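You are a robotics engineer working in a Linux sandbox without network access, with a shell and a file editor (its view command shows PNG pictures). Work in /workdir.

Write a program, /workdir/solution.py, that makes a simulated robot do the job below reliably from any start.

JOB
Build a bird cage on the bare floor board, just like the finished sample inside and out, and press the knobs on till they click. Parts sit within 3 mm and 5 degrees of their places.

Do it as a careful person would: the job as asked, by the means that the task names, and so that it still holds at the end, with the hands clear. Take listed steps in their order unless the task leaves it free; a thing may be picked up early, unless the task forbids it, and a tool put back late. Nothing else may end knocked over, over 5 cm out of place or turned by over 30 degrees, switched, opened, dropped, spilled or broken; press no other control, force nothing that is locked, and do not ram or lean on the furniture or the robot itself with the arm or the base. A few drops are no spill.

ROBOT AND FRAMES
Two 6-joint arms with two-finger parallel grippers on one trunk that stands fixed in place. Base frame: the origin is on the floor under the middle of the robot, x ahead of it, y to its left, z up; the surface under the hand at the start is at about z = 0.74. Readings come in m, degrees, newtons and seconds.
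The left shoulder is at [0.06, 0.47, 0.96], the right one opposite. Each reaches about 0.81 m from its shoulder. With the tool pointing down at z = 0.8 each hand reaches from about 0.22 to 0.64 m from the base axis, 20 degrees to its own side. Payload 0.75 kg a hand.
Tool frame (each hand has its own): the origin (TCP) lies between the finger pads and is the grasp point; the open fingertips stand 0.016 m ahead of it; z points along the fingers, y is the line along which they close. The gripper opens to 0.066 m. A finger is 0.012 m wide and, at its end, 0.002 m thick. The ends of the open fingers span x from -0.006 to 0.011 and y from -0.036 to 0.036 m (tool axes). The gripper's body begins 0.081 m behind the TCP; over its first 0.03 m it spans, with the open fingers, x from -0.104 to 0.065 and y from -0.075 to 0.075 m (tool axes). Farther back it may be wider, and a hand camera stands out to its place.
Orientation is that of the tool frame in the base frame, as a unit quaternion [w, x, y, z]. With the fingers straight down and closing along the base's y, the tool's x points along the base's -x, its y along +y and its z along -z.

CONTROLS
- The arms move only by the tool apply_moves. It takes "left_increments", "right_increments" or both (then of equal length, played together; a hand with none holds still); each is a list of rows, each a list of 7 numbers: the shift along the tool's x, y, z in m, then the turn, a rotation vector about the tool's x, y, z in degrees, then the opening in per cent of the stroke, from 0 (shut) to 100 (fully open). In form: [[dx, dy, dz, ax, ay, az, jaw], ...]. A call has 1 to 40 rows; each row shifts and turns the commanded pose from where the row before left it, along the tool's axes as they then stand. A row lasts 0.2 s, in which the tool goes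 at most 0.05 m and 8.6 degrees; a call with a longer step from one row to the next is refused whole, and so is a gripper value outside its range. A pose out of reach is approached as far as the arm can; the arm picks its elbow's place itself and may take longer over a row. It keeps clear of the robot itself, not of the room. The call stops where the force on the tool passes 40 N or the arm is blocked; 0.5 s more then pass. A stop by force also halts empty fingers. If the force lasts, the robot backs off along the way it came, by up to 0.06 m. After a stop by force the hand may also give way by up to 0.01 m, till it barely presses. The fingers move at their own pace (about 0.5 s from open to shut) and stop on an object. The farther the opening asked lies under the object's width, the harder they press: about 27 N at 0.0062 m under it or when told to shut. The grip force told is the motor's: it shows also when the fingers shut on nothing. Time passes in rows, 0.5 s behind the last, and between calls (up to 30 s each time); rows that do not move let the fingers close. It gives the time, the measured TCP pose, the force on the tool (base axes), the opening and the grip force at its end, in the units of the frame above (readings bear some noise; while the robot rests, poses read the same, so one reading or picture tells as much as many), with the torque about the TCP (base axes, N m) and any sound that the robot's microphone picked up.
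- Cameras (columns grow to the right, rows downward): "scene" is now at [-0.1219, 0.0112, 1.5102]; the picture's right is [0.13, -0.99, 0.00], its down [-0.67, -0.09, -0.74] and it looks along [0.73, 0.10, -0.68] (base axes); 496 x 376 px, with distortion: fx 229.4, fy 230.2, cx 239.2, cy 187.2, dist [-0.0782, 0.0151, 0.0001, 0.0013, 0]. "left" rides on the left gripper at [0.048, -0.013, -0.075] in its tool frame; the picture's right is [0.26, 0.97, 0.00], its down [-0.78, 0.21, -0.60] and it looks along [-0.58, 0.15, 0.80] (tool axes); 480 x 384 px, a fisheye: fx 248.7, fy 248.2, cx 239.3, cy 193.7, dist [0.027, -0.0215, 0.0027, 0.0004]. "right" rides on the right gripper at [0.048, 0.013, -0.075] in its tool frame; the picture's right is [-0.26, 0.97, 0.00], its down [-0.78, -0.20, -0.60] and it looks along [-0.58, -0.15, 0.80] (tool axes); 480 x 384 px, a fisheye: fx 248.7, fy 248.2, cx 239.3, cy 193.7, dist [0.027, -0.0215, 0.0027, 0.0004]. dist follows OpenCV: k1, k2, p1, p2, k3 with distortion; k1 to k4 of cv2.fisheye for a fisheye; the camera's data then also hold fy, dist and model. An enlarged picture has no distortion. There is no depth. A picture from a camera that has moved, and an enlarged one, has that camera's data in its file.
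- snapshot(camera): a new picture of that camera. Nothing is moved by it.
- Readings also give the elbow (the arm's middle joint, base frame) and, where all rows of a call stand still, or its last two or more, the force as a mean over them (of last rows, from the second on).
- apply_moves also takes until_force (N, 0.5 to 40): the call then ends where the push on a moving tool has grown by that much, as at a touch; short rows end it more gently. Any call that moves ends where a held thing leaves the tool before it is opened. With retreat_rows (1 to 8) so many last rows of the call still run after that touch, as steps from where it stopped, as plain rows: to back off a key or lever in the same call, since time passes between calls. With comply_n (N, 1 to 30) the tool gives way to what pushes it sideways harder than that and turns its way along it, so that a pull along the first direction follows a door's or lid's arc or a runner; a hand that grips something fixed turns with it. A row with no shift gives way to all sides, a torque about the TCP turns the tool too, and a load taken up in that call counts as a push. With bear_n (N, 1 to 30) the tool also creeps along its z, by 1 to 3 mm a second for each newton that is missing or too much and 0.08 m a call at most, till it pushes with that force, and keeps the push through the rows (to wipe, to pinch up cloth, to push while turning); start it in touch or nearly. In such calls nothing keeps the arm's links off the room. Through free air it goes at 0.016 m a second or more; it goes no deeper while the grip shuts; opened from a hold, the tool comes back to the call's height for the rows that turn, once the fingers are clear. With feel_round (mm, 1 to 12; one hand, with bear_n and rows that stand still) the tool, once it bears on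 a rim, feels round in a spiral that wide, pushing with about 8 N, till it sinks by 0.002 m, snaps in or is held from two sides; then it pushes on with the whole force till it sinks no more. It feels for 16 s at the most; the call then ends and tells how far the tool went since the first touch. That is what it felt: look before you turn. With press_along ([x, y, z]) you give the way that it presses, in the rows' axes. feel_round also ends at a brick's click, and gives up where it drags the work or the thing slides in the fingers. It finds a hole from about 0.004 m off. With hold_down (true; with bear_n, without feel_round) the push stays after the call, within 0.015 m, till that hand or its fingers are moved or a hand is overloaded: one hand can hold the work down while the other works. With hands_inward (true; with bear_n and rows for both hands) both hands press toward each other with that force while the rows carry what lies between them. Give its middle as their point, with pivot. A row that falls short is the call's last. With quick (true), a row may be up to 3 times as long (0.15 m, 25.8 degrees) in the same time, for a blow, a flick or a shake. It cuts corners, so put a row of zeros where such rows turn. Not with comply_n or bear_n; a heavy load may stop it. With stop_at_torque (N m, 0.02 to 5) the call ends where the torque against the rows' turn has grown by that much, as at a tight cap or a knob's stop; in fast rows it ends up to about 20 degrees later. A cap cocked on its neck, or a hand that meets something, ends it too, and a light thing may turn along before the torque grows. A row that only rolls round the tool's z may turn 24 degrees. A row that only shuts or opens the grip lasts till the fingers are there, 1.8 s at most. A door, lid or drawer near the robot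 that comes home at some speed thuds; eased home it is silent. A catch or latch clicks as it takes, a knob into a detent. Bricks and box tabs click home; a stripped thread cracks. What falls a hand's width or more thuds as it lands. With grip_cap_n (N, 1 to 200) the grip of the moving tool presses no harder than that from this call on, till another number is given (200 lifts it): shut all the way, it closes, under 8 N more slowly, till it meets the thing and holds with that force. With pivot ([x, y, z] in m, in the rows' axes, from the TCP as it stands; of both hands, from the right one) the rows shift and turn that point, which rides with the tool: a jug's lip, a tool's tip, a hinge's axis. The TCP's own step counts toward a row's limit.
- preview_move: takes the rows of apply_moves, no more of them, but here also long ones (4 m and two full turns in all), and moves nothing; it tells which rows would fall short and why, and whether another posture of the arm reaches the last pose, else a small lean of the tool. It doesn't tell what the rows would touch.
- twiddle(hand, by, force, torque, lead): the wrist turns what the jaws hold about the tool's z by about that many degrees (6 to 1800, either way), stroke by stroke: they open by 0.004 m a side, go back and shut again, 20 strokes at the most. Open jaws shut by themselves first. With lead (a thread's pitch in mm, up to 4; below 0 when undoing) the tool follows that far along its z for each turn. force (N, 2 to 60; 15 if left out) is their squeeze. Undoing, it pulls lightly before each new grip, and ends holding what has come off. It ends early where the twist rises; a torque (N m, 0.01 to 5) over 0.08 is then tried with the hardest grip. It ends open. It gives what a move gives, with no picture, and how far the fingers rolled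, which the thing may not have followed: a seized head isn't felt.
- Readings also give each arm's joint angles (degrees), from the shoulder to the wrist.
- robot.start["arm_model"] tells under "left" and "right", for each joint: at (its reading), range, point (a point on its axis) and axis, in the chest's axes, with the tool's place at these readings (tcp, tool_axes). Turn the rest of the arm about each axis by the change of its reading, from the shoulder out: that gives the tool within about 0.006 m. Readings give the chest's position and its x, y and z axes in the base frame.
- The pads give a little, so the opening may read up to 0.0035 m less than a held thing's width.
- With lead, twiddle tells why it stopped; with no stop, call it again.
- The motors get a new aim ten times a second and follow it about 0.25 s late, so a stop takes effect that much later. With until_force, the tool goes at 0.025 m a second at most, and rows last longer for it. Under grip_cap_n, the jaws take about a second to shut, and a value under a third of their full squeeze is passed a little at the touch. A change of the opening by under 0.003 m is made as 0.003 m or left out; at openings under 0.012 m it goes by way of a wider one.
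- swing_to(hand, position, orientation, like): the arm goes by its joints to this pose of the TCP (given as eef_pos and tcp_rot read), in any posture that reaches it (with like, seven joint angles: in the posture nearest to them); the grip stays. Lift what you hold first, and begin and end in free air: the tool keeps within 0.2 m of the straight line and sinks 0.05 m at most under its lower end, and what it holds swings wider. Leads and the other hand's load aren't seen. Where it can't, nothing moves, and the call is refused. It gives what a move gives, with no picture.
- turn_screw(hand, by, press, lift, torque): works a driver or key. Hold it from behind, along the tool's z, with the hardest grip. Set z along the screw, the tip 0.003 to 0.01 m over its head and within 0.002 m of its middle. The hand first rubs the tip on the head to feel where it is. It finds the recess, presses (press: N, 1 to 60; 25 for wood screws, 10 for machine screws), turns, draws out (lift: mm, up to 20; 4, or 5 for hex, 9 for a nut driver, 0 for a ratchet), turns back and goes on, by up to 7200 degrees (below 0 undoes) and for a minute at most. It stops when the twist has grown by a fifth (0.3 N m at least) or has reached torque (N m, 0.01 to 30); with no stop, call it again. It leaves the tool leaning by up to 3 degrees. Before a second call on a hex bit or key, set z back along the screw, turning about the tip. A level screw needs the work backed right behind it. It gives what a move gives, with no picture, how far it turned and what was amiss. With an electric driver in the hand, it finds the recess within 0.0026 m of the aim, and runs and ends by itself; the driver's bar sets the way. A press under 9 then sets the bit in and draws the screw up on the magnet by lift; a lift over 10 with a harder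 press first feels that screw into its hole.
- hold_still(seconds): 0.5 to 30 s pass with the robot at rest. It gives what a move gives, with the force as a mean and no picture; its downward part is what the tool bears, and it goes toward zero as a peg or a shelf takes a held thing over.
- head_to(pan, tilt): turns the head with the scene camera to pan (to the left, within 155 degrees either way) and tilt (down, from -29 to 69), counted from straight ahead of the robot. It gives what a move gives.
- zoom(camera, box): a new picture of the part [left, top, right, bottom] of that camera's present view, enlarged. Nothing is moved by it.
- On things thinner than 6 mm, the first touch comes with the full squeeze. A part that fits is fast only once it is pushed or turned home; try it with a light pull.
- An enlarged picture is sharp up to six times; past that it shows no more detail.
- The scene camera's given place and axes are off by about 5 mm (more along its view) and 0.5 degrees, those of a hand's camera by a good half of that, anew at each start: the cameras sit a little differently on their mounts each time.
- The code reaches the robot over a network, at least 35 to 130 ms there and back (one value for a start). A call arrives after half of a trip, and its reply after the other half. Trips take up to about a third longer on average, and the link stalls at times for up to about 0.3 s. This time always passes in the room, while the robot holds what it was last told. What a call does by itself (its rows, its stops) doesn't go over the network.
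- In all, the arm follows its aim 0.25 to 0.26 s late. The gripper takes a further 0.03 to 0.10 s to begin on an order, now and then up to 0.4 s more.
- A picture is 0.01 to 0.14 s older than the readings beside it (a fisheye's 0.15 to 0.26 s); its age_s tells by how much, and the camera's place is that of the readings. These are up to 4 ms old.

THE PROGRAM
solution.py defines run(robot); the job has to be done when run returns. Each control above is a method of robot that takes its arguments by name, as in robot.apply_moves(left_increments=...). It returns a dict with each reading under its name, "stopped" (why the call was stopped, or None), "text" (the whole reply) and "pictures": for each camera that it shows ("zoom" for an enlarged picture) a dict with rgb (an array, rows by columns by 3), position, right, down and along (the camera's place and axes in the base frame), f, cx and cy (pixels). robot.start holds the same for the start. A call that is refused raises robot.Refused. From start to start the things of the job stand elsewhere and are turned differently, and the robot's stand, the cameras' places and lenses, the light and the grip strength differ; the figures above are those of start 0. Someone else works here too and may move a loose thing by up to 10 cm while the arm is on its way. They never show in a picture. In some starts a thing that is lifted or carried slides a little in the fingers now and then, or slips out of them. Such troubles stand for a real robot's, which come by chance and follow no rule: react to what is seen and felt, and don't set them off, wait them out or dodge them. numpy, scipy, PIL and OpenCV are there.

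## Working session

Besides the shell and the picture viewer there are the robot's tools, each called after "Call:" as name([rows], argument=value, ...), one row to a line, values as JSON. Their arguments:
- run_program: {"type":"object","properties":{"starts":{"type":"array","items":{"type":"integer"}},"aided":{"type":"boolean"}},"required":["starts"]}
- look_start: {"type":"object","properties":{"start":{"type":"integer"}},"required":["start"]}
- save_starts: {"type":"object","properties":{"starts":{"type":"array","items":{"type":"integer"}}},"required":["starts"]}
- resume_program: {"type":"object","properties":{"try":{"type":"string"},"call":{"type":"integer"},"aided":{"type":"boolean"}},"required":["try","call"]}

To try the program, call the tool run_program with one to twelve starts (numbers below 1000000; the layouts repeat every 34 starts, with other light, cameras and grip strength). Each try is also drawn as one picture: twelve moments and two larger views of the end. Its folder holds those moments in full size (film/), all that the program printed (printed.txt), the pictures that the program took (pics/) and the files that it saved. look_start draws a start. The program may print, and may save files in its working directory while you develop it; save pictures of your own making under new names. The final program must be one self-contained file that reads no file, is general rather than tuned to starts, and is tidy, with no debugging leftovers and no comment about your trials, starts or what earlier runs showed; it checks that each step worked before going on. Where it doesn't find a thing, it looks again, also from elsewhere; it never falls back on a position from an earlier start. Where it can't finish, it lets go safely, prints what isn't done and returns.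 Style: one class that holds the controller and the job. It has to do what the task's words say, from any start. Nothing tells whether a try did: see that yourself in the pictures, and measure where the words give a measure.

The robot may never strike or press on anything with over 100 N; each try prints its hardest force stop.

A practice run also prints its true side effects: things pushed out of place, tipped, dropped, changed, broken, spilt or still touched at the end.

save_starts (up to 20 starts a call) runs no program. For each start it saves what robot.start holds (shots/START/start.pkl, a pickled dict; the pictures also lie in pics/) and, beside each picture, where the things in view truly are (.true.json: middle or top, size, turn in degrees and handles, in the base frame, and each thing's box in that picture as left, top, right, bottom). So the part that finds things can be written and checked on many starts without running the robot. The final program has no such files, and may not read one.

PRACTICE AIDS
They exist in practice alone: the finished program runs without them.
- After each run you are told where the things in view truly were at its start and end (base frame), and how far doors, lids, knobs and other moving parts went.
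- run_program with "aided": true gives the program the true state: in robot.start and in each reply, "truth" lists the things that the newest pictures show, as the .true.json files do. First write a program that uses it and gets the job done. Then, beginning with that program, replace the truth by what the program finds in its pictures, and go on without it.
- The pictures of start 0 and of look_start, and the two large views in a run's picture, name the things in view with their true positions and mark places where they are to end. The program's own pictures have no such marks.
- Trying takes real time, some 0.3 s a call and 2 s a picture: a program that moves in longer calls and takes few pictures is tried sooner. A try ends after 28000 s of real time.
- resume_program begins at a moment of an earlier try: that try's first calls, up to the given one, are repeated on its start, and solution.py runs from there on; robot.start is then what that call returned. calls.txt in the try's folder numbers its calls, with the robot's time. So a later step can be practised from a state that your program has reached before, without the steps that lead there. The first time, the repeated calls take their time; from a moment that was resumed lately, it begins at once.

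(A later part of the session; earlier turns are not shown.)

```bash
cd /workdir; for s in 82 83 84 85 86 87 88 89 90 91 92 93; do echo "# $s: $(grep "^the\|^no \|^there\|STOP\|thud\|Error" runs/046_start$s/printed.txt | cut -c1-90 | tr '\n' '|') $(grep -c straighten runs/046_start$s/printed.txt) str, $(grep -c '^==.* pass ' runs/046_start$s/printed.txt) pass, $(grep -c '^==.* pull ' runs/046_start$s/printed.txt) pull, $(grep -c '^==.* fallen ' runs/046_start$s/printed.txt) fallen"; done; cat src/a_geom.py src/b_shapes.py
```

```text
# 82: the short wall 1 of the wall rack has slid in the fingers|the short wall 1 of the wall rack isn't seen in the fingers|  TEXT 595 heard: thud|the short wall 1 of the wall rack can't be lifted out with this grip|the short wall 1 of the wall rack can't be brought to its place|the short wall 1 of the wall rack has slid in the fingers|the short wall 1 of the wall rack doesn't go into its grooves| 2 str, 0 pass, 1 pull, 2 fallen
# 83:  0 str, 0 pass, 3 pull, 0 fallen
# 84:  0 str, 0 pass, 2 pull, 0 fallen
# 85: the board isn't where it was| 0 str, 0 pass, 2 pull, 0 fallen
# 86: the post 3 of the post rack has slid in the fingers|the post 3 of the post rack has slid in the fingers|  STOP 561 apply_moves stopped in row 8 (left hand): the held thing left the tool; the com|the door wall 3 of the wall rack has slipped out of the fingers| 0 str, 0 pass, 2 pull, 1 fallen
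# 87: the knob 1 has moved| 0 str, 0 pass, 1 pull, 0 fallen
# 88: the knob 2 has moved|the knob 4 has moved| 0 str, 2 pass, 3 pull, 0 fallen
# 89:  0 str, 0 pass, 1 pull, 0 fallen
# 90:  0 str, 0 pass, 2 pull, 0 fallen
# 91: the short wall 2 of the wall rack doesn't go into its grooves| 0 str, 0 pass, 1 pull, 0 fallen
# 92: the knob 3 isn't where it was| 0 str, 0 pass, 1 pull, 0 fallen
# 93: the roof isn't where it was| 0 str, 0 pass, 2 pull, 0 fallen
"""Builds the bird cage with both arms.

Every part, joint and camera is a frame with an uncertain pose. The parts' edges are fitted to the pictures, which
finds the parts and calibrates arms and cameras in one filter. Grips and paths are planned against those frames.
"""
import itertools
from contextlib import contextmanager
from types import SimpleNamespace

import cv2
import numpy as np
from scipy import ndimage
from scipy.optimize import linear_sum_assignment
from scipy.sparse.csgraph import dijkstra
from scipy.spatial import ConvexHull
from scipy.spatial.transform import Rotation

MM = 1e-3
DEG = np.pi / 180
UP = np.array([0.0, 0.0, 1.0])
CUBE = np.array(list(itertools.product((-1, 1), repeat=3)))


# ---------------------------------------------------------------- geometry

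def rot(vector):
    return cv2.Rodrigues(np.asarray(vector, float))[0]


def rotvec(matrix):
    return Rotation.from_matrix(matrix[..., :3, :3]).as_rotvec()


def pose(place=(0, 0, 0), turn=None):
    T = np.eye(4)
    T[:3, 3] = place
    if turn is not None:
        T[:3, :3] = turn[:3, :3]
    return T


def shift(x=0.0, y=0.0, z=0.0):
    return pose((x, y, z))


def about(axis, degrees):
    """The turn about axis 0, 1 or 2 as a pose; for an array of angles, an array of poses."""
    angle = np.asarray(degrees) * DEG
    T = np.tile(np.eye(4), angle.shape + (1, 1))
    i, j = (axis + 1) % 3, (axis + 2) % 3
    T[..., i, i] = T[..., j, j] = np.cos(angle)
    T[..., j, i] = np.sin(angle)
    T[..., i, j] = -np.sin(angle)
    return T


def flat(x, y, z, yaw):
    return shift(x, y, z) @ about(2, yaw)


def inv(T):
    return np.linalg.inv(T)


def apply(T, points):
    return np.asarray(points, float) @ T[:3, :3].T + T[:3, 3]


def nudged(T, twist):
    """T shifted, and turned about its own origin, along the axes it is given in."""
    return pose(T[:3, 3] + twist[:3], rot(twist[3:]) @ T[:3, :3])


def difference(A, B):
    """The twist that takes B to A."""
    return np.r_[A[:3, 3] - B[:3, 3], rotvec(A[:3, :3] @ B[:3, :3].T)]


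def between(A, B, part):
    return nudged(A, part * difference(B, A))


def heading(vector):
    return np.arctan2(vector[1], vector[0]) / DEG


def wrap(angle, period=360.0):
    return (angle + period / 2) % period - period / 2


def length(vectors):
    return np.linalg.norm(vectors, axis=-1)


def unit(vectors):
    return vectors / (length(vectors)[..., None] + 1e-12)


def box_gaps(A, a, B, b):
    """How far boxes, given by poses and half sizes, lie apart, pair by pair; negative where they overlap."""
    R = A[:, :3, :3].transpose(0, 2, 1) @ B[:, :3, :3]
    t = np.einsum("nji,nj->ni", A[:, :3, :3], B[:, :3, 3] - A[:, :3, 3])
    size = np.abs(R)
    first = np.abs(t) - a - np.einsum("nij,nj->ni", size, b)
    second = np.abs(np.einsum("ni,nij->nj", t, R)) - b - np.einsum("ni,nij->nj", a, size)
    one, two = [1, 2, 0], [2, 0, 1]
    crossed = (np.abs(t[:, two, None] * R[:, one] - t[:, one, None] * R[:, two])
               - a[:, one, None] * size[:, two] - a[:, two, None] * size[:, one]
               - b[:, None, one] * size[:, :, two] - b[:, None, two] * size[:, :, one])
    crossed = np.where(size < 0.9999, crossed / np.sqrt(np.maximum(1 - R * R, 1e-6)), -1.0)
    return np.max([first.max(1), second.max(1), crossed.max((1, 2))], axis=0)


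# ---------------------------------------------------------------- shapes of the kit and the robot (mm)

ANY, GREEN, BROWN, PALE, RED, TEAL, DARK, ROUGH = range(8)
TABLE_Z = 0.74
SOCKETS = [(108, 68), (-108, 68), (-108, -68), (108, -68)]
PERCH_SOCKET, RECESS = (-45, 0), (52, 0)
TENON, POST_HEIGHT, PEG_TOP, WALL_HEIGHT, ROOF_THICKNESS = 13, 150, 174, 149, 8
KNOB_RADIUS, KNOB_LENGTH, CUP_HEIGHT, RECESS_DEPTH, GROOVE_FLOOR = 10.5, 27, 32, 14, 5.6


def piece(points, stuff, tone=1.0, cut=False):
    """A convex piece of a thing; with cut, a hollow in it."""
    points = np.asarray(points, float) * MM
    hull = ConvexHull(points)
    normals = hull.equations[:, :3]
    edges = [np.r_[points[np.delete(hull.simplices[i], k)].ravel(), normals[i], normals[j]]
             for i, others in enumerate(hull.neighbors) for k, j in enumerate(others)
             if j > i and normals[i] @ normals[j] < 0.9999]
    low, high = points.min(0), points.max(0)
    return SimpleNamespace(points=points, planes=np.unique(hull.equations.round(7), axis=0),
                           edges=np.reshape(edges, (-1, 4, 3)), area=hull.area, stuff=stuff, tone=tone, cut=cut,
                           middle=(low + high) / 2, half=(high - low) / 2)


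def block(xs, ys, zs, stuff=ROUGH, **more):
    xs, ys = [(-s, s) if np.isscalar(s) else s for s in (xs, ys)]
    return piece(list(itertools.product(xs, ys, zs)), stuff, **more)


def turned(profile, stuff, at=(0, 0), sides=24, axes=np.eye(4), **more):
    """A round piece from its (radius, height) profile."""
    angles = (np.arange(sides) + 0.5) * 2 * np.pi / sides
    return piece(apply(axes, [(at[0] + r * np.cos(a), at[1] + r * np.sin(a), z) for r, z in profile for a in angles]),
                 stuff, **more)


def shape(pieces, hull=None):
    """The pieces that show in pictures, and the boxes that must not be run into."""
    hull = [part for part in hull or pieces if not part.cut]
    return SimpleNamespace(pieces=pieces, middles=np.array([pose(part.middle) for part in hull]),
                           halves=np.array([part.half for part in hull]))


def wall_shape(half, door=False):
    inner = half - 12
    pieces = [block(xs, 3, (0, WALL_HEIGHT), PALE) for xs in ((-half, -inner), (inner, half))]
    pieces += [block(inner, 3, zs, PALE) for zs in ((0, 13), (71, 78), (136, WALL_HEIGHT))]
    hull = [block(half, 3, (0, WALL_HEIGHT))]
    if door:
        pieces += [block(xs, 5, (13, 71), RED) for xs in ((-32, -23), (23, 32))]
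        pieces += [block(23, 5, zs, RED) for zs in ((13, 22), (62, 71))]
        hull += [block(32, 5, (13, 71))]
    return shape(pieces, hull)


def finger_shape(side):
    """A finger whose pad lies in y = 0."""
    waist = [(-20.4, 5.15, -36), (18.4, 5, -36), (18.3, 25.5, -36), (-12, 22, -36)]
    tip = [(-1.7, 0, 16.1), (8.1, 0, 16.1), (-1.7, 2.5, 16.1), (8.1, 2, 16.1)]
    root = [(x, y, z) for x, z in ((-22, -73), (29, -73), (29, -52)) for y in (8, 28)]
    pieces = [piece(np.multiply(waist + end, (1, side, 1)), stuff) for end, stuff in ((tip, DARK), (root, ROUGH))]
    slices = [block((-1.7 - 0.34 * (16 - back), 8.1 + 0.2 * (16 - back)), (0, side * (2.3 + 0.44 * (16 - back))),
                    (back, front)) for front, back in ((16, 12), (12, 5), (5, -5), (-5, -19), (-19, -35))]
    return shape(pieces, slices + [block((-23, 32), (0, side * 28), (-73, -35))])


def all_shapes():
    board = [block(125, 85, (-20, 0), BROWN), block(35, (-103, -85), (-18.5, -1.5), RED)]
    for at in SOCKETS + [PERCH_SOCKET]:
        board += [turned([(7.3 * 2 ** 0.5, 0.01), (5.8 * 2 ** 0.5, -1.5)], BROWN, at, 4, tone=0.9, cut=True),
                  turned([(5.8 * 2 ** 0.5, -1.49), (5.8 * 2 ** 0.5, -14)], BROWN, at, 4, tone=0.3, cut=True)]
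    board += [turned([(21.2, 0.01), (19.6, -1.6)], BROWN, RECESS, tone=0.7, cut=True),
              turned([(19.6, -1.59), (19.6, -RECESS_DEPTH)], BROWN, RECESS, tone=0.5, cut=True)]
    strips = ((-10, -3.6), (3.6, 10))
    post = [block(5.6, 5.6, (-TENON, POST_HEIGHT), BROWN, tone=0.7),
            turned([(4, POST_HEIGHT), (4, PEG_TOP - 2), (2.6, PEG_TOP)], PALE)]
    post_hull = post + [block(10, 10, (0, POST_HEIGHT))]
    post += [block(xs, ys, (0, POST_HEIGHT), BROWN) for xs in strips for ys in strips]
    perch = [block(5.6, 5.6, (-TENON, 62), PALE), block(9.7, 9.7, (0, 4), PALE),
             turned([(5, -50), (5, 50)], PALE, (0, 65), axes=about(0, 90))]
    cup = [turned([(18.5, 0), (19.1, 5), (19.1, CUP_HEIGHT)], TEAL),
           turned([(16, 3), (16, CUP_HEIGHT + 0.01)], TEAL, tone=0.6, cut=True)]
    knob = [turned([(KNOB_RADIUS, 0), (KNOB_RADIUS, 18.4), (8.9, 22.8), (4.7, 26.4), (1, KNOB_LENGTH)], RED),
            turned([(6.2, -0.01), (4.1, 2.2)], RED, tone=0.8, cut=True),
            turned([(4.1, 2.19), (4.1, 16)], RED, tone=0.3, cut=True)]
    top = (-ROOF_THICKNESS, 0)
    roof = [block(125, ys, top, PALE) for ys in ((-83, -53), (53, 83))]
    roof += [block(xs, 53, top, PALE) for xs in ((-125, -99), (-13, 13), (99, 125))]
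    roof += [turned([(10.5, 0), (5.5, 23)], BROWN), turned([(5.5, 23), (11.8, 27), (11.8, 30.5), (8, 33)], BROWN)]
    roof += [turned([(4.7, 0.01), (4.7, -ROOF_THICKNESS)], ANY, at, tone=0.4, cut=True) for at in SOCKETS]
    rails = ((-53, -37), (37, 53))
    rack_base = [block(53, 125, (-8, 0), PALE, tone=0.8)]
    wall_rack = rack_base + [block(xs, ys, (0, 22), PALE, tone=0.8) for xs in rails for ys in (
        (-125, -108.7), (-101.3, -38.7), (-31.3, 31.3), (38.7, 101.3), (108.7, 125))]
    hand = [block(26, 75, (-108, -73)), block((26, 66), 26, (-101, -78)),
            block((-106, -26), 28, (-136, -81)), block((-42, 24), 28, (-175, -108))]
    return {"board": shape(board), "post": shape(post, post_hull), "perch": shape(perch), "cup": shape(cup),
            "knob": shape(knob), "roof": shape(roof, [block(125, 83, top), block(12, 12, (0, 33))]),
            "short wall": wall_shape(62), "long wall": wall_shape(102), "door wall": wall_shape(102, True),
            "cage": shape([block(125, 85, (0, 185))]),
            "post rack": shape([block(126, 30, (-20, 0), PALE, tone=0.9)]),
            "wall rack": shape(wall_rack, rack_base + [block(xs, 125, (0, 22)) for xs in rails]),
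            "platform": shape([block((-300, 200), 650, (0, 835))]),
            "upper arm": shape([block((-30, 30), 52, (-25, 325)), block((30, 90), 45, (275, 325))]),
            "forearm": shape([block(28, 52, (-25, 200))]), "wrist": shape([block(28, 42, (0, 115))]),
            "knuckle": shape([block(30, 36, (-20, 30))]), "hand": shape(hand),
            "finger 1": finger_shape(1), "finger -1": finger_shape(-1)}


SHAPES = all_shapes()
ROOF_TOP = POST_HEIGHT + ROOF_THICKNESS
# The finished cage: each part's place on the board (mm), its turn, and the turn after which it looks the same.
DESIGN = ([("perch", (*PERCH_SOCKET, 0), 0, 180), ("cup", (*RECESS, -RECESS_DEPTH), 0, 30)]
          + [("post", (*at, 0), 0, 90) for at in SOCKETS]
          + [("short wall", (x, 0, 0), 90, 180) for x in (-108, 108)]
          + [("door wall", (0, -68, 0), 0, 180), ("long wall", (0, 68, 0), 0, 180), ("roof", (0, 0, ROOF_TOP), 0, 180)]
          + [("knob", (*at, ROOF_TOP), 0, 15) for at in SOCKETS])
# What the racks hold, and how each loose thing rests on the table.
RACKED = {"post rack": [("perch", (-100, 0, 0), 0)] + [("post", (x, 0, 0), 0) for x in (-50, 0, 50, 100)],
          "wall rack": [(kind, (0, y, 0), 0) for kind, y in
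                        (("short wall", -105), ("short wall", -35), ("door wall", 35), ("long wall", 105))]}
RESTS = {kind: shift(z=TABLE_Z + height * MM) for kind, height in
         (("board", 20), ("post rack", 20), ("wall rack", 8), ("roof", ROOF_THICKNESS), ("cup", 0))}
RESTS["knob"] = shift(-KNOB_LENGTH / 2 * MM, 0, TABLE_Z + KNOB_RADIUS * MM) @ about(1, 90)
# How far each part may sit from its nominal pose in its holder, along and about its own axes (mm, degrees).
PLAY = {"post": ((0.3, 0.3, 0.1), (0.3, 0.3, 2)), "perch": ((0.3, 0.3, 0.1), (0.3, 0.3, 2)),
        "wall": ((0.6, 0.6, 0.1), (0.4, 0.1, 0.5)), "cup": ((0.8, 0.8, 0.1), 0), "knob": (0.6, 0.5),
        "roof": ((0.8, 0.8, 0.2), (0.1, 0.1, 0.5))}
FEET = np.array([(x, y, 0) for x, y in SOCKETS]) * MM  # what of the board has to stay over the table
TABLE_REACH = (1.0, 0.72)  # how far ahead and to either side things are looked for


# ---------------------------------------------------------------- frames and the doubt about them

def frame(name, local=np.eye(4), parent=None, kind=None):
    """A pose that may ride on another one and may have a shape."""
    return SimpleNamespace(name=name, local=local.copy(), parent=parent, kind=kind, shape=SHAPES.get(kind), slot=None)


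def world(thing):
    return thing.local if thing.parent is None else world(thing.parent) @ thing.local


def put(thing, T):
    thing.local = T.copy() if thing.parent is None else inv(world(thing.parent)) @ T


def attach(thing, parent):
    T = world(thing)
    thing.parent = parent
    put(thing, T)


def rides_on(thing, other):
    return thing is not None and (thing is other or rides_on(thing.parent, other))


def loosen(belief, thing, place, turn, axes=np.eye(4), afresh=False, pivot=None):
    """Add to the doubt about a frame's pose on its parent, or begin it afresh.

    It is given in mm along the axes, and in degrees about them at the pivot or else at the frame's origin.
    """
    if thing.slot is None:
        thing.slot = slice(len(belief.cov), len(belief.cov) + 6)
        belief.frames.append(thing)
        belief.cov = np.pad(belief.cov, (0, 6))
    if afresh:
        belief.cov[thing.slot] = belief.cov[:, thing.slot] = 0
    own = np.kron(np.eye(2), world(thing)[:3, :3].T @ axes[:3, :3])
    if pivot is not None:
        own[:3, 3:] = np.cross(apply(inv(world(thing)), pivot), own[3:, 3:].T).T
    root = own * np.r_[np.ones(3) * place * MM, np.ones(3) * turn * DEG]
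    belief.cov[thing.slot, thing.slot] += root @ root.T


def leverage(belief, thing, point=np.zeros(3)):
    """How the belief's entries shift and turn a point that rides on the thing."""
    out = np.zeros((6, len(belief.cov)))
    while thing is not None:
        if thing.slot is not None:
            T = world(thing)
            out[:, thing.slot] = np.kron(np.eye(2), T[:3, :3])
            out[:3, thing.slot][:, 3:] = np.cross(T[:3, :3].T, point - T[:3, 3]).T
        thing = thing.parent
    return out


def doubt(belief, thing, other, point):
    """The deviations of the thing against the other frame at a point, along the base's axes."""
    lever = leverage(belief, thing, point) - leverage(belief, other, point)
    return np.sqrt(np.maximum(np.einsum("ij,jk,ik->i", lever, belief.cov, lever, optimize=True), 0))


def corners(things):
    """The corners of the things' boxes."""
    return np.vstack([apply(world(thing) @ T, CUBE * half) for thing in things
                      for T, half in zip(thing.shape.middles, thing.shape.halves)])


def samples(thing, T=None):
    """Points spread through a thing's boxes, where it is or at the given pose."""
    grid = np.array(list(itertools.product((-1, 0, 1), repeat=3)))
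    return np.vstack([apply((world(thing) if T is None else T) @ middle, grid * half)
                      for middle, half in zip(thing.shape.middles, thing.shape.halves)])


def feet_of(part):
    """Points of a part's lowest face, in its own frame."""
    points = samples(part, np.eye(4))
    return points[points[:, 2] < points[:, 2].min() + 0.1 * MM]


def middle_of(thing):
    """The middle of a thing in its own frame."""
    points = samples(thing, np.eye(4))
    return (points.min(0) + points.max(0)) / 2


def lies(thing):
    """Whether a thing lies on its side."""
    return abs(world(thing)[2, 2]) < 0.7


def at_rest(part, T):
    """The pose in which a part usually rests on the table that is most like this one."""
    return flat(*apply(T, middle_of(part))[:2], 0, heading(T[:, 2 if part.kind == "knob" else 0])) @ RESTS[part.kind]


def spun(thing, T, step):
    """A thing's pose, turned about the upright through its middle in steps of so many degrees."""
    middle = apply(T, middle_of(thing))
    return pose(middle) @ about(2, np.arange(0, 360, step)) @ pose(-middle) @ T


def ill_seated(part):
    """Ways in which a part may sit in or on its seat: too high, askew, and a wall also to one side or leaning over."""
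    poses = [shift(z=z) @ about(0, angle) for z in (0, 0.007, 0.014) for angle in (0, -7, 7)]
    if "wall" in part.kind:
        poses += [shift(x, 0, z) @ about(0, angle) for x in np.arange(-0.075, 0.076, 0.015)
                  for z, angle in ((0, 0), (0.022, -28), (0.022, 28))]
    return poses


def fallen_poses(part, count, chance):
    """Ways in which a part may lie on the table over the origin: most of them flat, some propped up."""
    points, turns = samples(part, np.eye(4)), Rotation.create_group("O").as_matrix()
    flatness = np.ptp(points @ turns[:, 2].T, axis=0) ** -1.5
    tilts = Rotation.from_rotvec(chance.standard_normal((count, 3)) * chance.choice((0, 0.1, 0.5), (count, 1)))
    poses = np.tile(np.eye(4), (count, 1, 1))
    poses[:, :3, :3] = tilts.as_matrix() @ turns[chance.choice(len(turns), count, p=flatness / flatness.sum())]
    poses = poses @ pose(-middle_of(part))
    poses[:, 2, 3] = TABLE_Z - (poses[:, 2, :3] @ points.T).min(1)
    return about(2, chance.uniform(0, 360, count)) @ poses


def remember(belief):
    return [(thing, thing.local.copy()) for thing in belief.frames], belief.cov.copy()


def recall(belief, memory):
    for thing, local in memory[0]:
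        thing.local = local.copy()
    belief.cov = np.pad(memory[1], (0, len(belief.cov) - len(memory[1])))
```

```bash
cd /workdir; cat src/d_arm.py src/e_move.py
```

```text
# ---------------------------------------------------------------- the arms' kinematics

JOINT_AXES = (2, 1, 1, 2, 1, 2)
LINKS = (shift(), shift(), shift(0.06, 0, 0.3), shift(0, 0, 0.2), shift(0, 0, 0.1), shift())
LINK_KINDS = (None, "upper arm", "forearm", "wrist", "knuckle", None)
TOOL = shift(0, 0, 0.2)
JOINT_LIMITS = np.array([(-175, -104, 2, -175, -105, -175), (175, 70, 178, 175, 126, 175)])
JOINT_DOUBT = (0.7, 0.6, 0.7, 2.2, 1.7, 4.0)
JOINT_SWEEP = np.array([0.55, 0.55, 0.45, 0.25, 0.3, 0.15]) * DEG  # about how far a degree moves the hand and its load
STROKE = 0.066
# Each link's mass (kg) and where it lies.
MASSES = ((0, (0, 0, 0)), (0.8, (0.02, 0, 0.2)), (0.32, (0, 0, 0.1)), (0.41, (0, 0, 0.05)), (0.12, (0, 0, 0.045)),
          (0.85, (-0.015, 0, 0.1)))
# Degrees that each joint gives per N m, and that it trails by friction without load and per N m.
SOFTNESS = np.array([(0.15, 0.15, 0.11, 0.4, 0.4, 0.4), (0.15, 0.2, 0.16, 0.2, 0.13, 0.23), (0, 0.08, 0.07, 0, 0.3, 0)])
LEAST_TURNS = (0.04, 0.07, 0.12, 0.1, 0.1, 0.12)  # a joint asked to turn by less is better left at rest


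def chain(shoulder, joints):
    """The poses of the six links and the tool, along the third axis from the end."""
    joints, T, out = np.asarray(joints, float), shoulder, []
    for k, (link, axis) in enumerate(zip(LINKS, JOINT_AXES)):
        T = T @ link @ about(axis, joints[..., k])
        out.append(T)
    return np.stack(out + [T @ TOOL], -3)


def joint_rates(links, point):
    """How a turn of each joint by one radian moves the point (rows 0 to 2) and turns it (rows 3 to 5)."""
    axes = np.array([links[k, :3, axis] for k, axis in enumerate(JOINT_AXES)])
    return np.hstack([np.cross(axes, point - links[:6, :3, 3]), axes]).T


def gravity_torques(links):
    torques = np.zeros(6)
    for k, (mass, place) in enumerate(MASSES):
        torques[:k + 1] -= 9.81 * mass * joint_rates(links, apply(links[k], place))[2, :k + 1]
    return torques


def postures(shoulder, tools):
    """Both sets of joint angles, with the elbow up, for each tool pose; NaN where it is out of reach."""
    T = inv(shoulder) @ tools
    wrist = T[..., :3, 3] - TOOL[2, 3] * T[..., :3, 2]
    upper, lean = np.hypot(0.06, 0.3), np.arctan2(0.06, 0.3)
    cosine = (np.sum(wrist * wrist, -1) - upper ** 2 - 0.09) / (0.6 * upper)
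    bend = np.where(np.abs(cosine) < 1, np.arccos(np.clip(cosine, -1, 1)), np.nan)
    waist = np.arctan2(wrist[..., 1], wrist[..., 0]) / DEG
    lift = (np.arctan2(length(wrist[..., :2]), wrist[..., 2]) - lean
            - np.arctan2(0.3 * np.sin(bend), upper + 0.3 * np.cos(bend))) / DEG
    elbow = (bend + lean) / DEG
    M = about(1, -lift - elbow) @ about(2, -waist) @ T
    return np.stack([np.stack([waist, lift, elbow, np.arctan2(s * M[..., 1, 2], s * M[..., 0, 2]) / DEG,
                               s * np.arccos(np.clip(M[..., 2, 2], -1, 1)) / DEG,
                               np.arctan2(s * M[..., 2, 1], -s * M[..., 2, 0]) / DEG], -1) for s in (1, -1)], -2)


def awkwardness(joints):
    """Small for an easy posture, growing toward a stretched arm, a straight wrist and the joints' ends."""
    room = np.minimum(joints - JOINT_LIMITS[0], JOINT_LIMITS[1] - joints).min(-1)
    elbow, wrist = joints[..., 2], np.abs(joints[..., 4])
    cost = (np.maximum(55 - elbow, 0) / 20) ** 2 + (np.maximum(30 - wrist, 0) / 15) ** 2 \
        + (np.maximum(20 - room, 0) / 12) ** 2 + (joints[..., 3] / 120) ** 2 + (joints[..., 5] / 300) ** 2 \
        + 0.7 * (joints[..., 4] < 0)
    return np.where((room > 4) & (elbow > 23) & (wrist > 7), cost, np.inf)


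def boxes_of(things, base=None):
    """The poses and half sizes of the things' boxes, in the base frame or as seen from the given pose."""
    if not things:
        return np.zeros((0, 4, 4)), np.zeros((0, 3))
    poses = np.concatenate([world(thing) @ thing.shape.middles for thing in things])
    return poses if base is None else inv(base) @ poses, np.concatenate([thing.shape.halves for thing in things])


def heaped(poses, halves):
    """Rows of box poses as one set of boxes."""
    return poses.reshape(-1, 4, 4), np.tile(halves, (len(poses), 1))


def swept(thing, poses):
    return heaped(np.asarray(poses)[:, None] @ thing.shape.middles, thing.shape.halves)


def least_gaps(poses, halves, obstacles, table=True, enough=0.04):
    """For each row of box poses, the least gap to the obstacles' boxes and to the table."""
    gaps = np.full(len(poses), enough)
    if table:
        gaps = np.minimum(gaps, (poses[..., 2, 3] - np.sum(np.abs(poses[..., 2, :3]) * halves, -1)).min(1) - TABLE_Z)
    middles, radii = poses[..., :3, 3], length(halves) + enough
    pairs = [np.zeros((0, 3), int)]
    for k, (T, half) in enumerate(zip(*obstacles)):
        near = np.argwhere(length(np.maximum(np.abs((middles - T[:3, 3]) @ T[:3, :3]) - half, 0)) < radii)
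        pairs.append(np.c_[near, np.full(len(near), k)])
    row, box, other = np.concatenate(pairs).T
    if len(row):
        np.minimum.at(gaps, row, box_gaps(poses[row, box], halves[box], obstacles[0][other], obstacles[1][other]))
    return gaps


def nearness(nodes, spot):
    """A cost for the straight way between each two nodes that grows as it passes near a blocked spot."""
    products = (nodes - spot) @ (nodes - spot).T
    squares = np.diag(products)[:, None]
    spans, ahead = squares + squares.T - 2 * products + 1e-9, squares - products
    part = np.clip(ahead / spans, 0, 1)
    return 0.1 * np.exp(-(squares - 2 * part * ahead + part * part * spans) / 0.08 ** 2)


# ---------------------------------------------------------------- the robot at its job

class CageBuilder:
    """Controls the arms and the cameras, and builds the cage. A step that fails raises RuntimeError."""

    def __init__(self, robot):
        self.robot = robot
        self.chance = np.random.default_rng(0)
        self.belief = SimpleNamespace(frames=[], cov=np.zeros((0, 0)))
        self.arms = [self.new_arm("left", -1), self.new_arm("right", 1)]
        self.read(robot.start)
        for arm in self.arms:
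            arm.camera = self.new_camera(arm.name, robot.start["pictures"][arm.name], arm.tool)
            arm.bracket = arm.camera.local.copy()
            loosen(self.belief, arm.camera, 5, 0.3)
        self.head = self.edge = self.site = None
        self.stale = True  # whether some thing's place has to be found anew
        self.things = [frame("platform", kind="platform")]  # those whose places are known
        self.kit, self.fallen, self.clicks = [], [], 0
        self.pulls = 0
        self.setbacks = 0  # steps that have failed since a part was last put in its place
        self.board = self.new_group("board", "board")
        self.sample = self.new_group("board", "sample", DESIGN)
        self.racks = [self.new_group(kind, kind, RACKED[kind]) for kind in RACKED]
        for name in ("roof", "cup", "knob 1", "knob 2", "knob 3", "knob 4"):
            self.new_group(name.split()[0], name)
        self.parts = [thing for thing in self.kit if thing.kind in {kind for kind, *_ in DESIGN}
                      and thing.parent is not self.sample]
        for part in self.parts:
            part.rack, part.racked = part.parent, part.local.copy()
            if part.parent:
                self.seat(part, part.parent, world(part))
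        self.places = [frame(kind, flat(*np.multiply(place, MM), yaw), self.board, kind) for kind, place, yaw, _ in DESIGN]
        for place, (*_, symmetry) in zip(self.places, DESIGN):
            place.symmetry, place.part, place.fast, place.tries = symmetry, None, place.kind != "knob", 0

    def new_arm(self, name, side):
        arm = SimpleNamespace(name=name, side=side, signs=np.array([side, 1, 1, side, 1, side]), seats=[], links=[],
                              mount=shift(0.06, -0.47 * side, 0.96), jaw=100.0, squeeze=200, aim=None,
                              adrift=True, held=None, grip_width=0.0, failures=0, opening=STROKE, visited=[],
                              drift=np.zeros(6), friction=np.ones(6))
        arm.shoulder = link = frame(name + " shoulder", arm.mount)
        loosen(self.belief, link, 4, 0.35)
        for k, (axis, kind, deviation) in enumerate(zip(JOINT_AXES, LINK_KINDS, JOINT_DOUBT)):
            arm.seats.append(frame(f"{name} joint {k}", parent=link))
            link = frame(f"{name} link {k}", parent=arm.seats[-1], kind=kind)
            loosen(self.belief, link, 0, deviation * np.eye(3)[axis])
            arm.links.append(link)
        arm.tool = frame(name + " hand", TOOL, link, "hand")
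        loosen(self.belief, arm.tool, 0.3, 0.06)
        arm.fingers = [frame(f"{name} finger {s}", parent=arm.tool, kind=f"finger {s}") for s in (1, -1)]
        arm.body = [link for link in arm.links if link.shape] + [arm.tool] + arm.fingers
        return arm

    def new_camera(self, name, lens, parent=None):
        camera = frame(name, parent=parent)
        put(camera, lens_pose(lens))
        camera.lens, camera.tint, camera.tints = lens, np.zeros(2), []
        self.view_of(camera, lens)
        return camera

    def new_group(self, kind, name, riders=()):
        """A thing that rests on the table, with others that ride on it; its place is still unknown."""
        lead = frame(name, RESTS[kind], kind=kind)
        self.kit += [lead] + [frame(f"{sort} {k + 1} of the {name}", flat(*np.multiply(place, MM), yaw), lead, sort)
                              for k, (sort, place, yaw, *_) in enumerate(riders)]
        return lead

    def group_of(self, lead):
        return [lead] + [thing for thing in self.kit if thing is not lead and rides_on(thing, lead)]

    def other(self, arm):
        return self.arms[arm is self.arms[0]]

    # ------------------------------------------------------------ readings

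    def call(self, control, **arguments):
        reply = getattr(self.robot, control)(**arguments)
        if "left_eef_pos" in reply:
            self.read(reply)
        return reply

    def read(self, reply):
        for arm in self.arms:
            arm.joints = np.delete(reply[arm.name + "_joint angles"], 2) * arm.signs
            turn = Rotation.from_quat(np.roll(reply[arm.name + "_tcp_rot"], -1)).as_matrix()
            self.refine_joints(arm, pose(reply[arm.name + "_eef_pos"], turn), 0.05)
            arm.width = reply[arm.name + "_gripper_width"]
            for finger, side in zip(arm.fingers, (1, -1)):
                finger.local = shift(0, side * arm.width / 2)

    @staticmethod
    def refine_joints(arm, tool, degrees):
        """Make the rounded joint readings agree with a reading of the tool's pose that is good to so many degrees."""
        links = chain(arm.mount, arm.joints)
        weight = 1 / np.repeat([0.1 * MM, degrees * DEG], 3)
        rates = joint_rates(links, tool[:3, 3]) * DEG * weight[:, None]
        arm.joints = arm.joints + np.linalg.solve(rates.T @ rates + np.eye(6) / 0.04 ** 2,
                                                  rates.T @ (weight * difference(tool, links[6])))
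        for seat, link, axis, angle in zip(arm.seats, LINKS, JOINT_AXES, arm.joints):
            seat.local = link @ about(axis, angle)

    @staticmethod
    def offsets(arm):
        """How far the joints truly stand from their readings."""
        return rotvec(np.array([link.local for link in arm.links]))[np.arange(6), JOINT_AXES] / DEG

    def links_at(self, arm, joints):
        return chain(world(arm.shoulder), joints + self.offsets(arm))

    def joints_for(self, arm, tools):
        return wrap(postures(world(arm.shoulder), tools) - self.offsets(arm))

    # ------------------------------------------------------------ room to move

    def obstacles(self, arm, but=(), other_arm=True):
        things = self.things + (self.other(arm).body if other_arm else [])
        return boxes_of([thing for thing in things if thing is not arm.held and thing not in but])

    def arm_boxes(self, arm, joints, width=None):
        """The boxes of the arm and its hand for each set of joint angles."""
        links = self.links_at(arm, joints)
        width = np.broadcast_to(max(arm.width, arm.jaw * STROKE / 100) if width is None else width, len(links))
        carriers = [links[:, k] for k, kind in enumerate(LINK_KINDS) if kind] + [links[:, 6]]
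        for side in (1, -1):
            carriers.append(links[:, 6].copy())
            carriers[-1][:, :3, 3] += side * width[:, None] / 2 * links[:, 6, :3, 1]
        poses = np.concatenate([T[:, None] @ part.shape.middles for T, part in zip(carriers, arm.body)], 1)
        return poses, np.concatenate([part.shape.halves for part in arm.body])

    def gaps(self, arm, joints, obstacles, width=None, enough=0.04):
        return least_gaps(*self.arm_boxes(arm, joints, width), obstacles, True, enough)

    def loaded_gaps(self, arm, joints, obstacles):
        gaps = self.gaps(arm, joints, obstacles)
        if arm.held:
            poses = self.links_at(arm, joints)[:, 6:] @ arm.held.local @ arm.held.shape.middles
            gaps = np.minimum(gaps, least_gaps(poses, arm.held.shape.halves, obstacles))
        return gaps

    def exits(self, arm, joints):
        """Joint angles that lead up and out of a posture."""
        T = self.links_at(arm, joints)[6]
        tools = [shift(z=up) @ T @ shift(z=-back) for up in (0.03, 0.07, 0.12, 0.18, 0.25) for back in (0, 0.06)]
        lifted = self.joints_for(arm, np.array(tools))[:, int(joints[4] < 0)]
        raised = joints - np.outer((8, 16, 24, 34), (0, 1, -0.5, 0, 0, 0))
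        return np.vstack([lifted[np.isfinite(awkwardness(lifted))], raised])

    def route(self, arm, goal, margin=0.02):
        """Joint angles to pass through on a free way to the goal, from a random road map that is checked lazily."""
        obstacles, ends = self.obstacles(arm), np.array([arm.joints, goal])
        end_gaps = self.loaded_gaps(arm, ends, obstacles)
        ups = self.links_at(arm, ends)[:, 6, 2, :3]
        steady = 0.8 if arm.held and arm.held.kind in ("cup", "roof") else 0

        def free(joints):
            away = length((joints[:, None] - ends) * JOINT_SWEEP)
            need = np.minimum(margin, (np.minimum(end_gaps - 0.003, end_gaps / 2) + 0.08 * np.maximum(away - 0.03, 0)).min(1))
            tools = self.links_at(arm, joints)[:, 6]
            level = (tools[:, 2, :3] @ ups.T).max(1) > steady * ups[0] @ ups[1]
            return (self.loaded_gaps(arm, joints, obstacles) >= need) & level & (tools[:, 0, 3] > 0.12)

        exits = [self.exits(arm, joints) for joints in ends]
        nodes, blocked, clear = ends, {}, set()
        for count, spread in ((0, 0), (40, 0.3), (80, 0.7), (120, 1.4)):
            first, last = [side[self.chance.integers(len(side), size=count)] for side in exits]
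            more = first + np.clip(self.chance.uniform(-0.3, 1.3, (count, 1)), 0, 1) * (last - first)
            more += spread * self.chance.uniform(0, 1, (count, 1)) * (
                self.chance.standard_normal((count, 6)) * (18, 16, 22, 14, 16, 16) + (0, -16, 6, 0, 0, 0))
            more = np.vstack([more, *exits]) if count and len(nodes) == 2 else more
            more = more[np.isfinite(awkwardness(more))]
            nodes = np.vstack([nodes, more[free(more)]]) if len(more) else nodes
            spans = length((nodes[:, None] - nodes) * JOINT_SWEEP)
            cost = spans + 0.06 + sum(nearness(nodes * JOINT_SWEEP, spot * JOINT_SWEEP) for spot in blocked.values())
            for _ in range(1 + count // 2):
                for i, j in blocked:
                    cost[i, j] = cost[j, i] = 0
                before, way = dijkstra(cost, indices=1, return_predecessors=True)[1], [0]
                if before[0] < 0:
                    break
                while way[-1] != 1:
                    way.append(before[way[-1]])
                for i, j in zip(way, way[1:]):
                    if (i, j) not in clear:
                        steps = np.linspace(nodes[i], nodes[j], 3 + int(spans[i, j] / 0.012))
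                        hits = steps[~free(steps)]
                        if len(hits):
                            blocked[i, j] = hits[len(hits) // 2]
                            cost += nearness(nodes * JOINT_SWEEP, blocked[i, j] * JOINT_SWEEP)
                            break
                        clear.add((i, j))
                else:
                    return nodes[way]
        return None

    # ------------------------------------------------------------ moving

    def paced(self, arm, knots, pace):
        """Joint angles for each row along the knots, easing in and out; a pace of 1 is about 0.15 m/s."""
        tools = self.links_at(arm, knots)[:, 6]
        turns = length(rotvec(inv(tools[:-1]) @ tools[1:])) / DEG
        steps = np.max([length(np.diff(tools[:, :3, 3], axis=0)) / 0.03, turns / 5.5,
                        np.abs(np.diff(knots, axis=0)).max(1) / 7], axis=0)
        total = np.r_[0, np.cumsum(steps + 1e-9)]
        count = int(1.2 * total[-1] / pace) + 2
        speed = np.minimum(np.minimum(np.arange(count) + 1, count - np.arange(count) - 0.5), 3.5)
        return np.stack([np.interp(np.cumsum(speed) / speed.sum() * total[-1], total, q) for q in knots.T], 1)

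    def drive(self, arm, path, force=(0, 0, 0), touching=False):
        """Command joint angles row by row, ahead of them by their lag; with a force, so that the tool pushes so."""
        rows, steps = [], np.diff(np.vstack([arm.joints, path]), axis=0)
        for k, (joints, direction) in enumerate(zip(path, np.sign(steps) * (np.abs(steps).sum(0) > LEAST_TURNS))):
            links = chain(arm.mount, joints)
            rates = joint_rates(links, links[6, :3, 3])
            torques = gravity_torques(links) - (k + 1) / len(path) * np.dot(force, rates[:3])
            band = SOFTNESS[1] + SOFTNESS[2] * np.abs(torques)
            command = joints - SOFTNESS[0] * torques + direction * band * arm.friction
            start, goal = arm.aim, nudged(chain(arm.mount, command)[6], -arm.drift)
            twist = difference(goal, start)
            count = 1 + int(max(length(twist[:3]) / 0.049, length(twist[3:]) / DEG / 8.4))
            for part in np.arange(1, count + 1) / count:
                row = inv(arm.aim) @ between(start, goal, part)
                rows.append([*row[:3, 3].tolist(), *(rotvec(row) / DEG).tolist(), arm.jaw])
                arm.aim = arm.aim @ row
        stopped = self.send(arm, rows)
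        errors = (arm.joints - path[-1]) * np.abs(direction)
        if not touching and not stopped and np.abs(errors).max() < 2:
            most = np.repeat([2 * MM, 0.45 * DEG], 3)
            arm.drift += (0.1 if self.parked(arm) else 0.27) * np.clip(rates @ errors * DEG, -most, most)
            arm.friction = np.clip(arm.friction - 0.03 * np.clip(errors, -0.45, 0.45) * direction / band, 0.6, 1.6)
        return stopped

    def send(self, arm, rows, **options):
        """Run rows, and tell whether they were stopped; the commanded pose is then no longer known well."""
        for first in range(0, len(rows), 40):
            reply = self.call("apply_moves", **{arm.name + "_increments": rows[first:first + 40]}, **options)
            self.clicks += any(sound in reply["text"].partition("heard")[2] for sound in ("snap", "click"))
            if reply["stopped"]:
                arm.aim, arm.adrift = chain(arm.mount, arm.joints)[6], True
                break
        loosen(self.belief, arm.tool, 0.08, 0.02)
        if arm.held and (arm.width < 0.3 * arm.grip_width or "left the tool" in str(reply["stopped"])):
            part, arm.held = arm.held, None
            self.lose(part)
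            raise RuntimeError(f"the {part.name} has slipped out of the fingers")
        return bool(reply["stopped"])

    def swing(self, arm, joints):
        """Go to joint angles by the robot's own joint move, after which the commanded pose is known."""
        T = chain(arm.mount, joints)[6]
        turn = np.roll(Rotation.from_matrix(T[:3, :3]).as_quat(), 1)
        try:
            self.call("swing_to", hand=arm.name, position=T[:3, 3].tolist(), orientation=turn.tolist(),
                      like=np.insert(joints * arm.signs, 2, 0).tolist())
        except self.robot.Refused as refusal:
            raise RuntimeError(f"the {arm.name} arm can't swing: {refusal}") from refusal
        arm.aim, arm.adrift = T, False

    def travel(self, arm, goal):
        """Go through free air to the joint angles."""
        for _ in range(3):
            if arm.adrift and self.loaded_gaps(arm, arm.joints[None], self.obstacles(arm))[0] > 0.02:
                self.swing(arm, arm.joints)
            way = self.route(arm, goal)
            if way is None and not self.parked(self.other(arm)) and not self.other(arm).held:
                self.park(self.other(arm))
                way = self.route(arm, goal)
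            if way is None:
                way = self.route(arm, goal, 0.008)
            if way is None:
                raise RuntimeError(f"the {arm.name} arm finds no free way")
            legs = [self.paced(arm, np.linspace(a, b, 12), 0.8 if arm.held else 1.2) for a, b in zip(way, way[1:])]
            self.drive(arm, np.vstack(legs))
            arm.tool.local = TOOL.copy()
            loosen(self.belief, arm.tool, 0.3, 0.06, afresh=True)
            if np.abs(arm.joints - goal).max() < 3 and not arm.adrift:
                return
            arm.adrift = True
        raise RuntimeError(f"the {arm.name} arm doesn't get to its goal")

    def line(self, arm, *goals):
        """Joint angles that take the tool along straight lines through the poses; None if it can't go so."""
        tools = [world(arm.tool)]
        for goal in goals:
            start, twist = tools[-1], difference(goal, tools[-1])
            count = 1 + int(length(twist[:3]) / 0.008 + length(twist[3:]) / DEG / 3)
            tools += [between(start, goal, part) for part in np.arange(1, count + 1) / count]
        knots = self.joints_for(arm, np.array(tools) @ inv(arm.tool.local) @ TOOL)[:, int(arm.joints[4] < 0)]
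        knots[0] = arm.joints
        inside = np.all((knots > JOINT_LIMITS[0] + 1) & (knots < JOINT_LIMITS[1] - 1))
        return knots if inside and np.abs(np.diff(knots, axis=0)).max() < 20 else None

    def slide(self, arm, *goals, pace=0.4, **how):
        knots = self.line(arm, *goals)
        if knots is None:
            raise RuntimeError(f"the {arm.name} arm can't move straight there")
        return self.drive(arm, self.paced(arm, knots, pace), **how)

    def set_jaws(self, arm, width, squeeze=None):
        """Open or shut the fingers to a width, pressing no harder than the squeeze."""
        arm.jaw = float(np.clip(100 * width / STROKE, 0, 100))
        options = {} if squeeze in (None, arm.squeeze) else {"grip_cap_n": squeeze}
        arm.squeeze = squeeze or arm.squeeze
        return self.send(arm, [[0.0] * 6 + [arm.jaw]] * 3, **options)

    @staticmethod
    def parking(arm):
        return np.array([-8.0 * arm.side, -25, 100, 0, 95, 0])

    def parked(self, arm):
        return np.abs(arm.joints - self.parking(arm)).max() < 4

    def park(self, arm):
        if not self.parked(arm):
            self.travel(arm, self.parking(arm))

    def park_both(self):
        for arm in self.arms:
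            self.park(arm)
```

```bash
cd /workdir; grep -v "^   audit\|^  \[g@" runs/046_start82/printed.txt | awk '/fit short wall 1/{f=1} f' | grep "^==\|^the\|TEXT\|STOP\|corners\|leans\|jaws" | cut -c1-160 | head -70
```

```text
== @560 t=790 fit short wall 1/wallR left cost 1.3 tilt 60 to [ 334.37 -105.29  760.  ]
   jaws @566 0 -> 4.9
the short wall 1 of the wall rack has slid in the fingers
   leans [ 0.51  0.03  0.27  0.22 -0.06  0.63  0.2   0.03]
== @584 t=841 fit short wall 1/wallR left cost 0.9 tilt 9 to [ 334.43 -105.26  760.  ]
the short wall 1 of the wall rack isn't seen in the fingers
  TEXT 595 heard: thud
the short wall 1 of the wall rack can't be lifted out with this grip
== @608 [325] fallen short wall 1/wallR [ 335.39 -106.95  835.42] up [-0.04 -0.   -1.  ]
   leans [ -0.05  15.8    0.47 -14.45 -14.85   0.41   0.64 -15.22]
== @630 straighten post 5/postR left 0.6
   jaws @636 0 -> 6.6
   leans [  0.37  -0.03  -0.21   0.27 -14.3    0.47   0.03 -15.15]
== @656 straighten post 4/postR right 1.6
   jaws @662 0 -> 6.6
   leans [ 0.25  0.32 -0.1   0.06  0.01  0.5   0.12 -0.16]
the short wall 1 of the wall rack can't be brought to its place
== @681 [367] fallen short wall 1/wallR [ 323.64 -102.71  841.76] up [-0.16 -0.    0.99]
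   jaws @687 0 -> 4.9
   leans [ 0.21  0.1  -0.05 -0.01  0.09  0.53  0.5  -0.14]
== @698 t=1106 fit short wall 1/wallR right cost 0.1 tilt 11 to [ 334.14 -105.17  760.  ]
the short wall 1 of the wall rack has slid in the fingers
   leans [ 0.19  0.16  0.15 -0.11  0.06  0.52  0.52 -0.1 ]
== @713 t=1134 fit short wall 1/wallR right cost 0.1 tilt 11 to [ 334.13 -105.16  760.  ]
   corners [ 1.02  0.66  5.34  0.63  0.16 12.43] posts [-0.29  0.15 -0.01 -0.03]
   corners [ 2.47 -1.46 -4.3  -0.68 -1.54  3.78] posts [-0.02 -0.04  0.06  0.  ]
   corners [ 0.3  -0.67 -4.95  1.64 -0.94  3.19] posts [-0.1  -0.06  0.13  0.09]
   corners [  0.91  -0.66 -13.1    1.6   -1.16  -4.78] posts [-0.73 -0.14 -0.06  0.06]
   corners [  1.72   0.3  -17.95   0.33   0.   -16.95] posts [ 0.05 -0.01  0.51 -0.04]
   corners [  0.39   0.04 -54.81   6.82   0.54 -55.4 ] posts [ 0.1  -0.3   5.72 -2.05]
the short wall 1 of the wall rack doesn't go into its grooves
   leans [ 0.63  0.05 -0.03  0.1  -0.06  0.46  0.45  0.01]
== @768 t=1192 fit short wall 1/wallR right cost 0.1 tilt 10 to [ 334.16 -105.13  760.  ]
   corners [ 1.67 -0.19  4.54 -0.1  -0.45 12.74] posts [-0.01 -0.03  0.27  0.03]
   corners [ 2.34 -0.19 -3.93 -0.7  -0.98  4.02] posts [ 0.04 -0.03  0.12 -0.  ]
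   corners [ 0.45 -0.73 -4.97  1.47 -1.18  3.  ] posts [-0.24 -0.08  0.12  0.05]
   corners [  0.91  -0.32 -12.63   1.58  -0.24  -4.66] posts [-0.91 -0.1  -0.1  -0.04]
   corners [  1.36  -0.15 -17.85   0.34  -0.03 -17.52] posts [ 0.   -0.08  0.27  0.05]
   corners [  0.33  -0.26 -54.92   2.12   0.19 -55.  ] posts [ 0.   -0.56  1.03 -1.56]
   corners [  0.41  -0.13 -95.77   0.77   0.87 -95.59] posts [ 0.02 -0.06 -0.23 -1.85]
   leans [ 0.35  0.29 -0.14  0.4   0.02  0.43  0.46 -0.05]
== @831 t=1250 fit roof right cost 0.1 tilt 15 to [363.45  -1.14 918.  ]
   jaws @837 0 -> 21.0
== @861 t=1292 fit knob 2 left cost 2.7 tilt 10 to [458.22  84.34 918.  ]
   jaws @869 0 -> 19.9
== @894 press knob 2
  TEXT 902 heard: snap
== @908 t=1374 fit knob 3 left cost 2.6 tilt 20 to [268.98 -86.66 918.  ]
   jaws @914 0 -> 19.2
== @938 press knob 3
  TEXT 946 heard: snap
== @952 t=1444 fit knob 4 left cost 2.6 tilt 40 to [ 399.86 -123.34  918.  ]
   jaws @959 0 -> 19.9
== @981 press knob 4
  TEXT 990 heard: snap
== @996 t=1511 fit knob 1 left cost 2.8 tilt 20 to [327.73 121.51 918.  ]
   jaws @1003 0 -> 19.6
== @1029 press knob 1
  TEXT 1040 heard: snap
```

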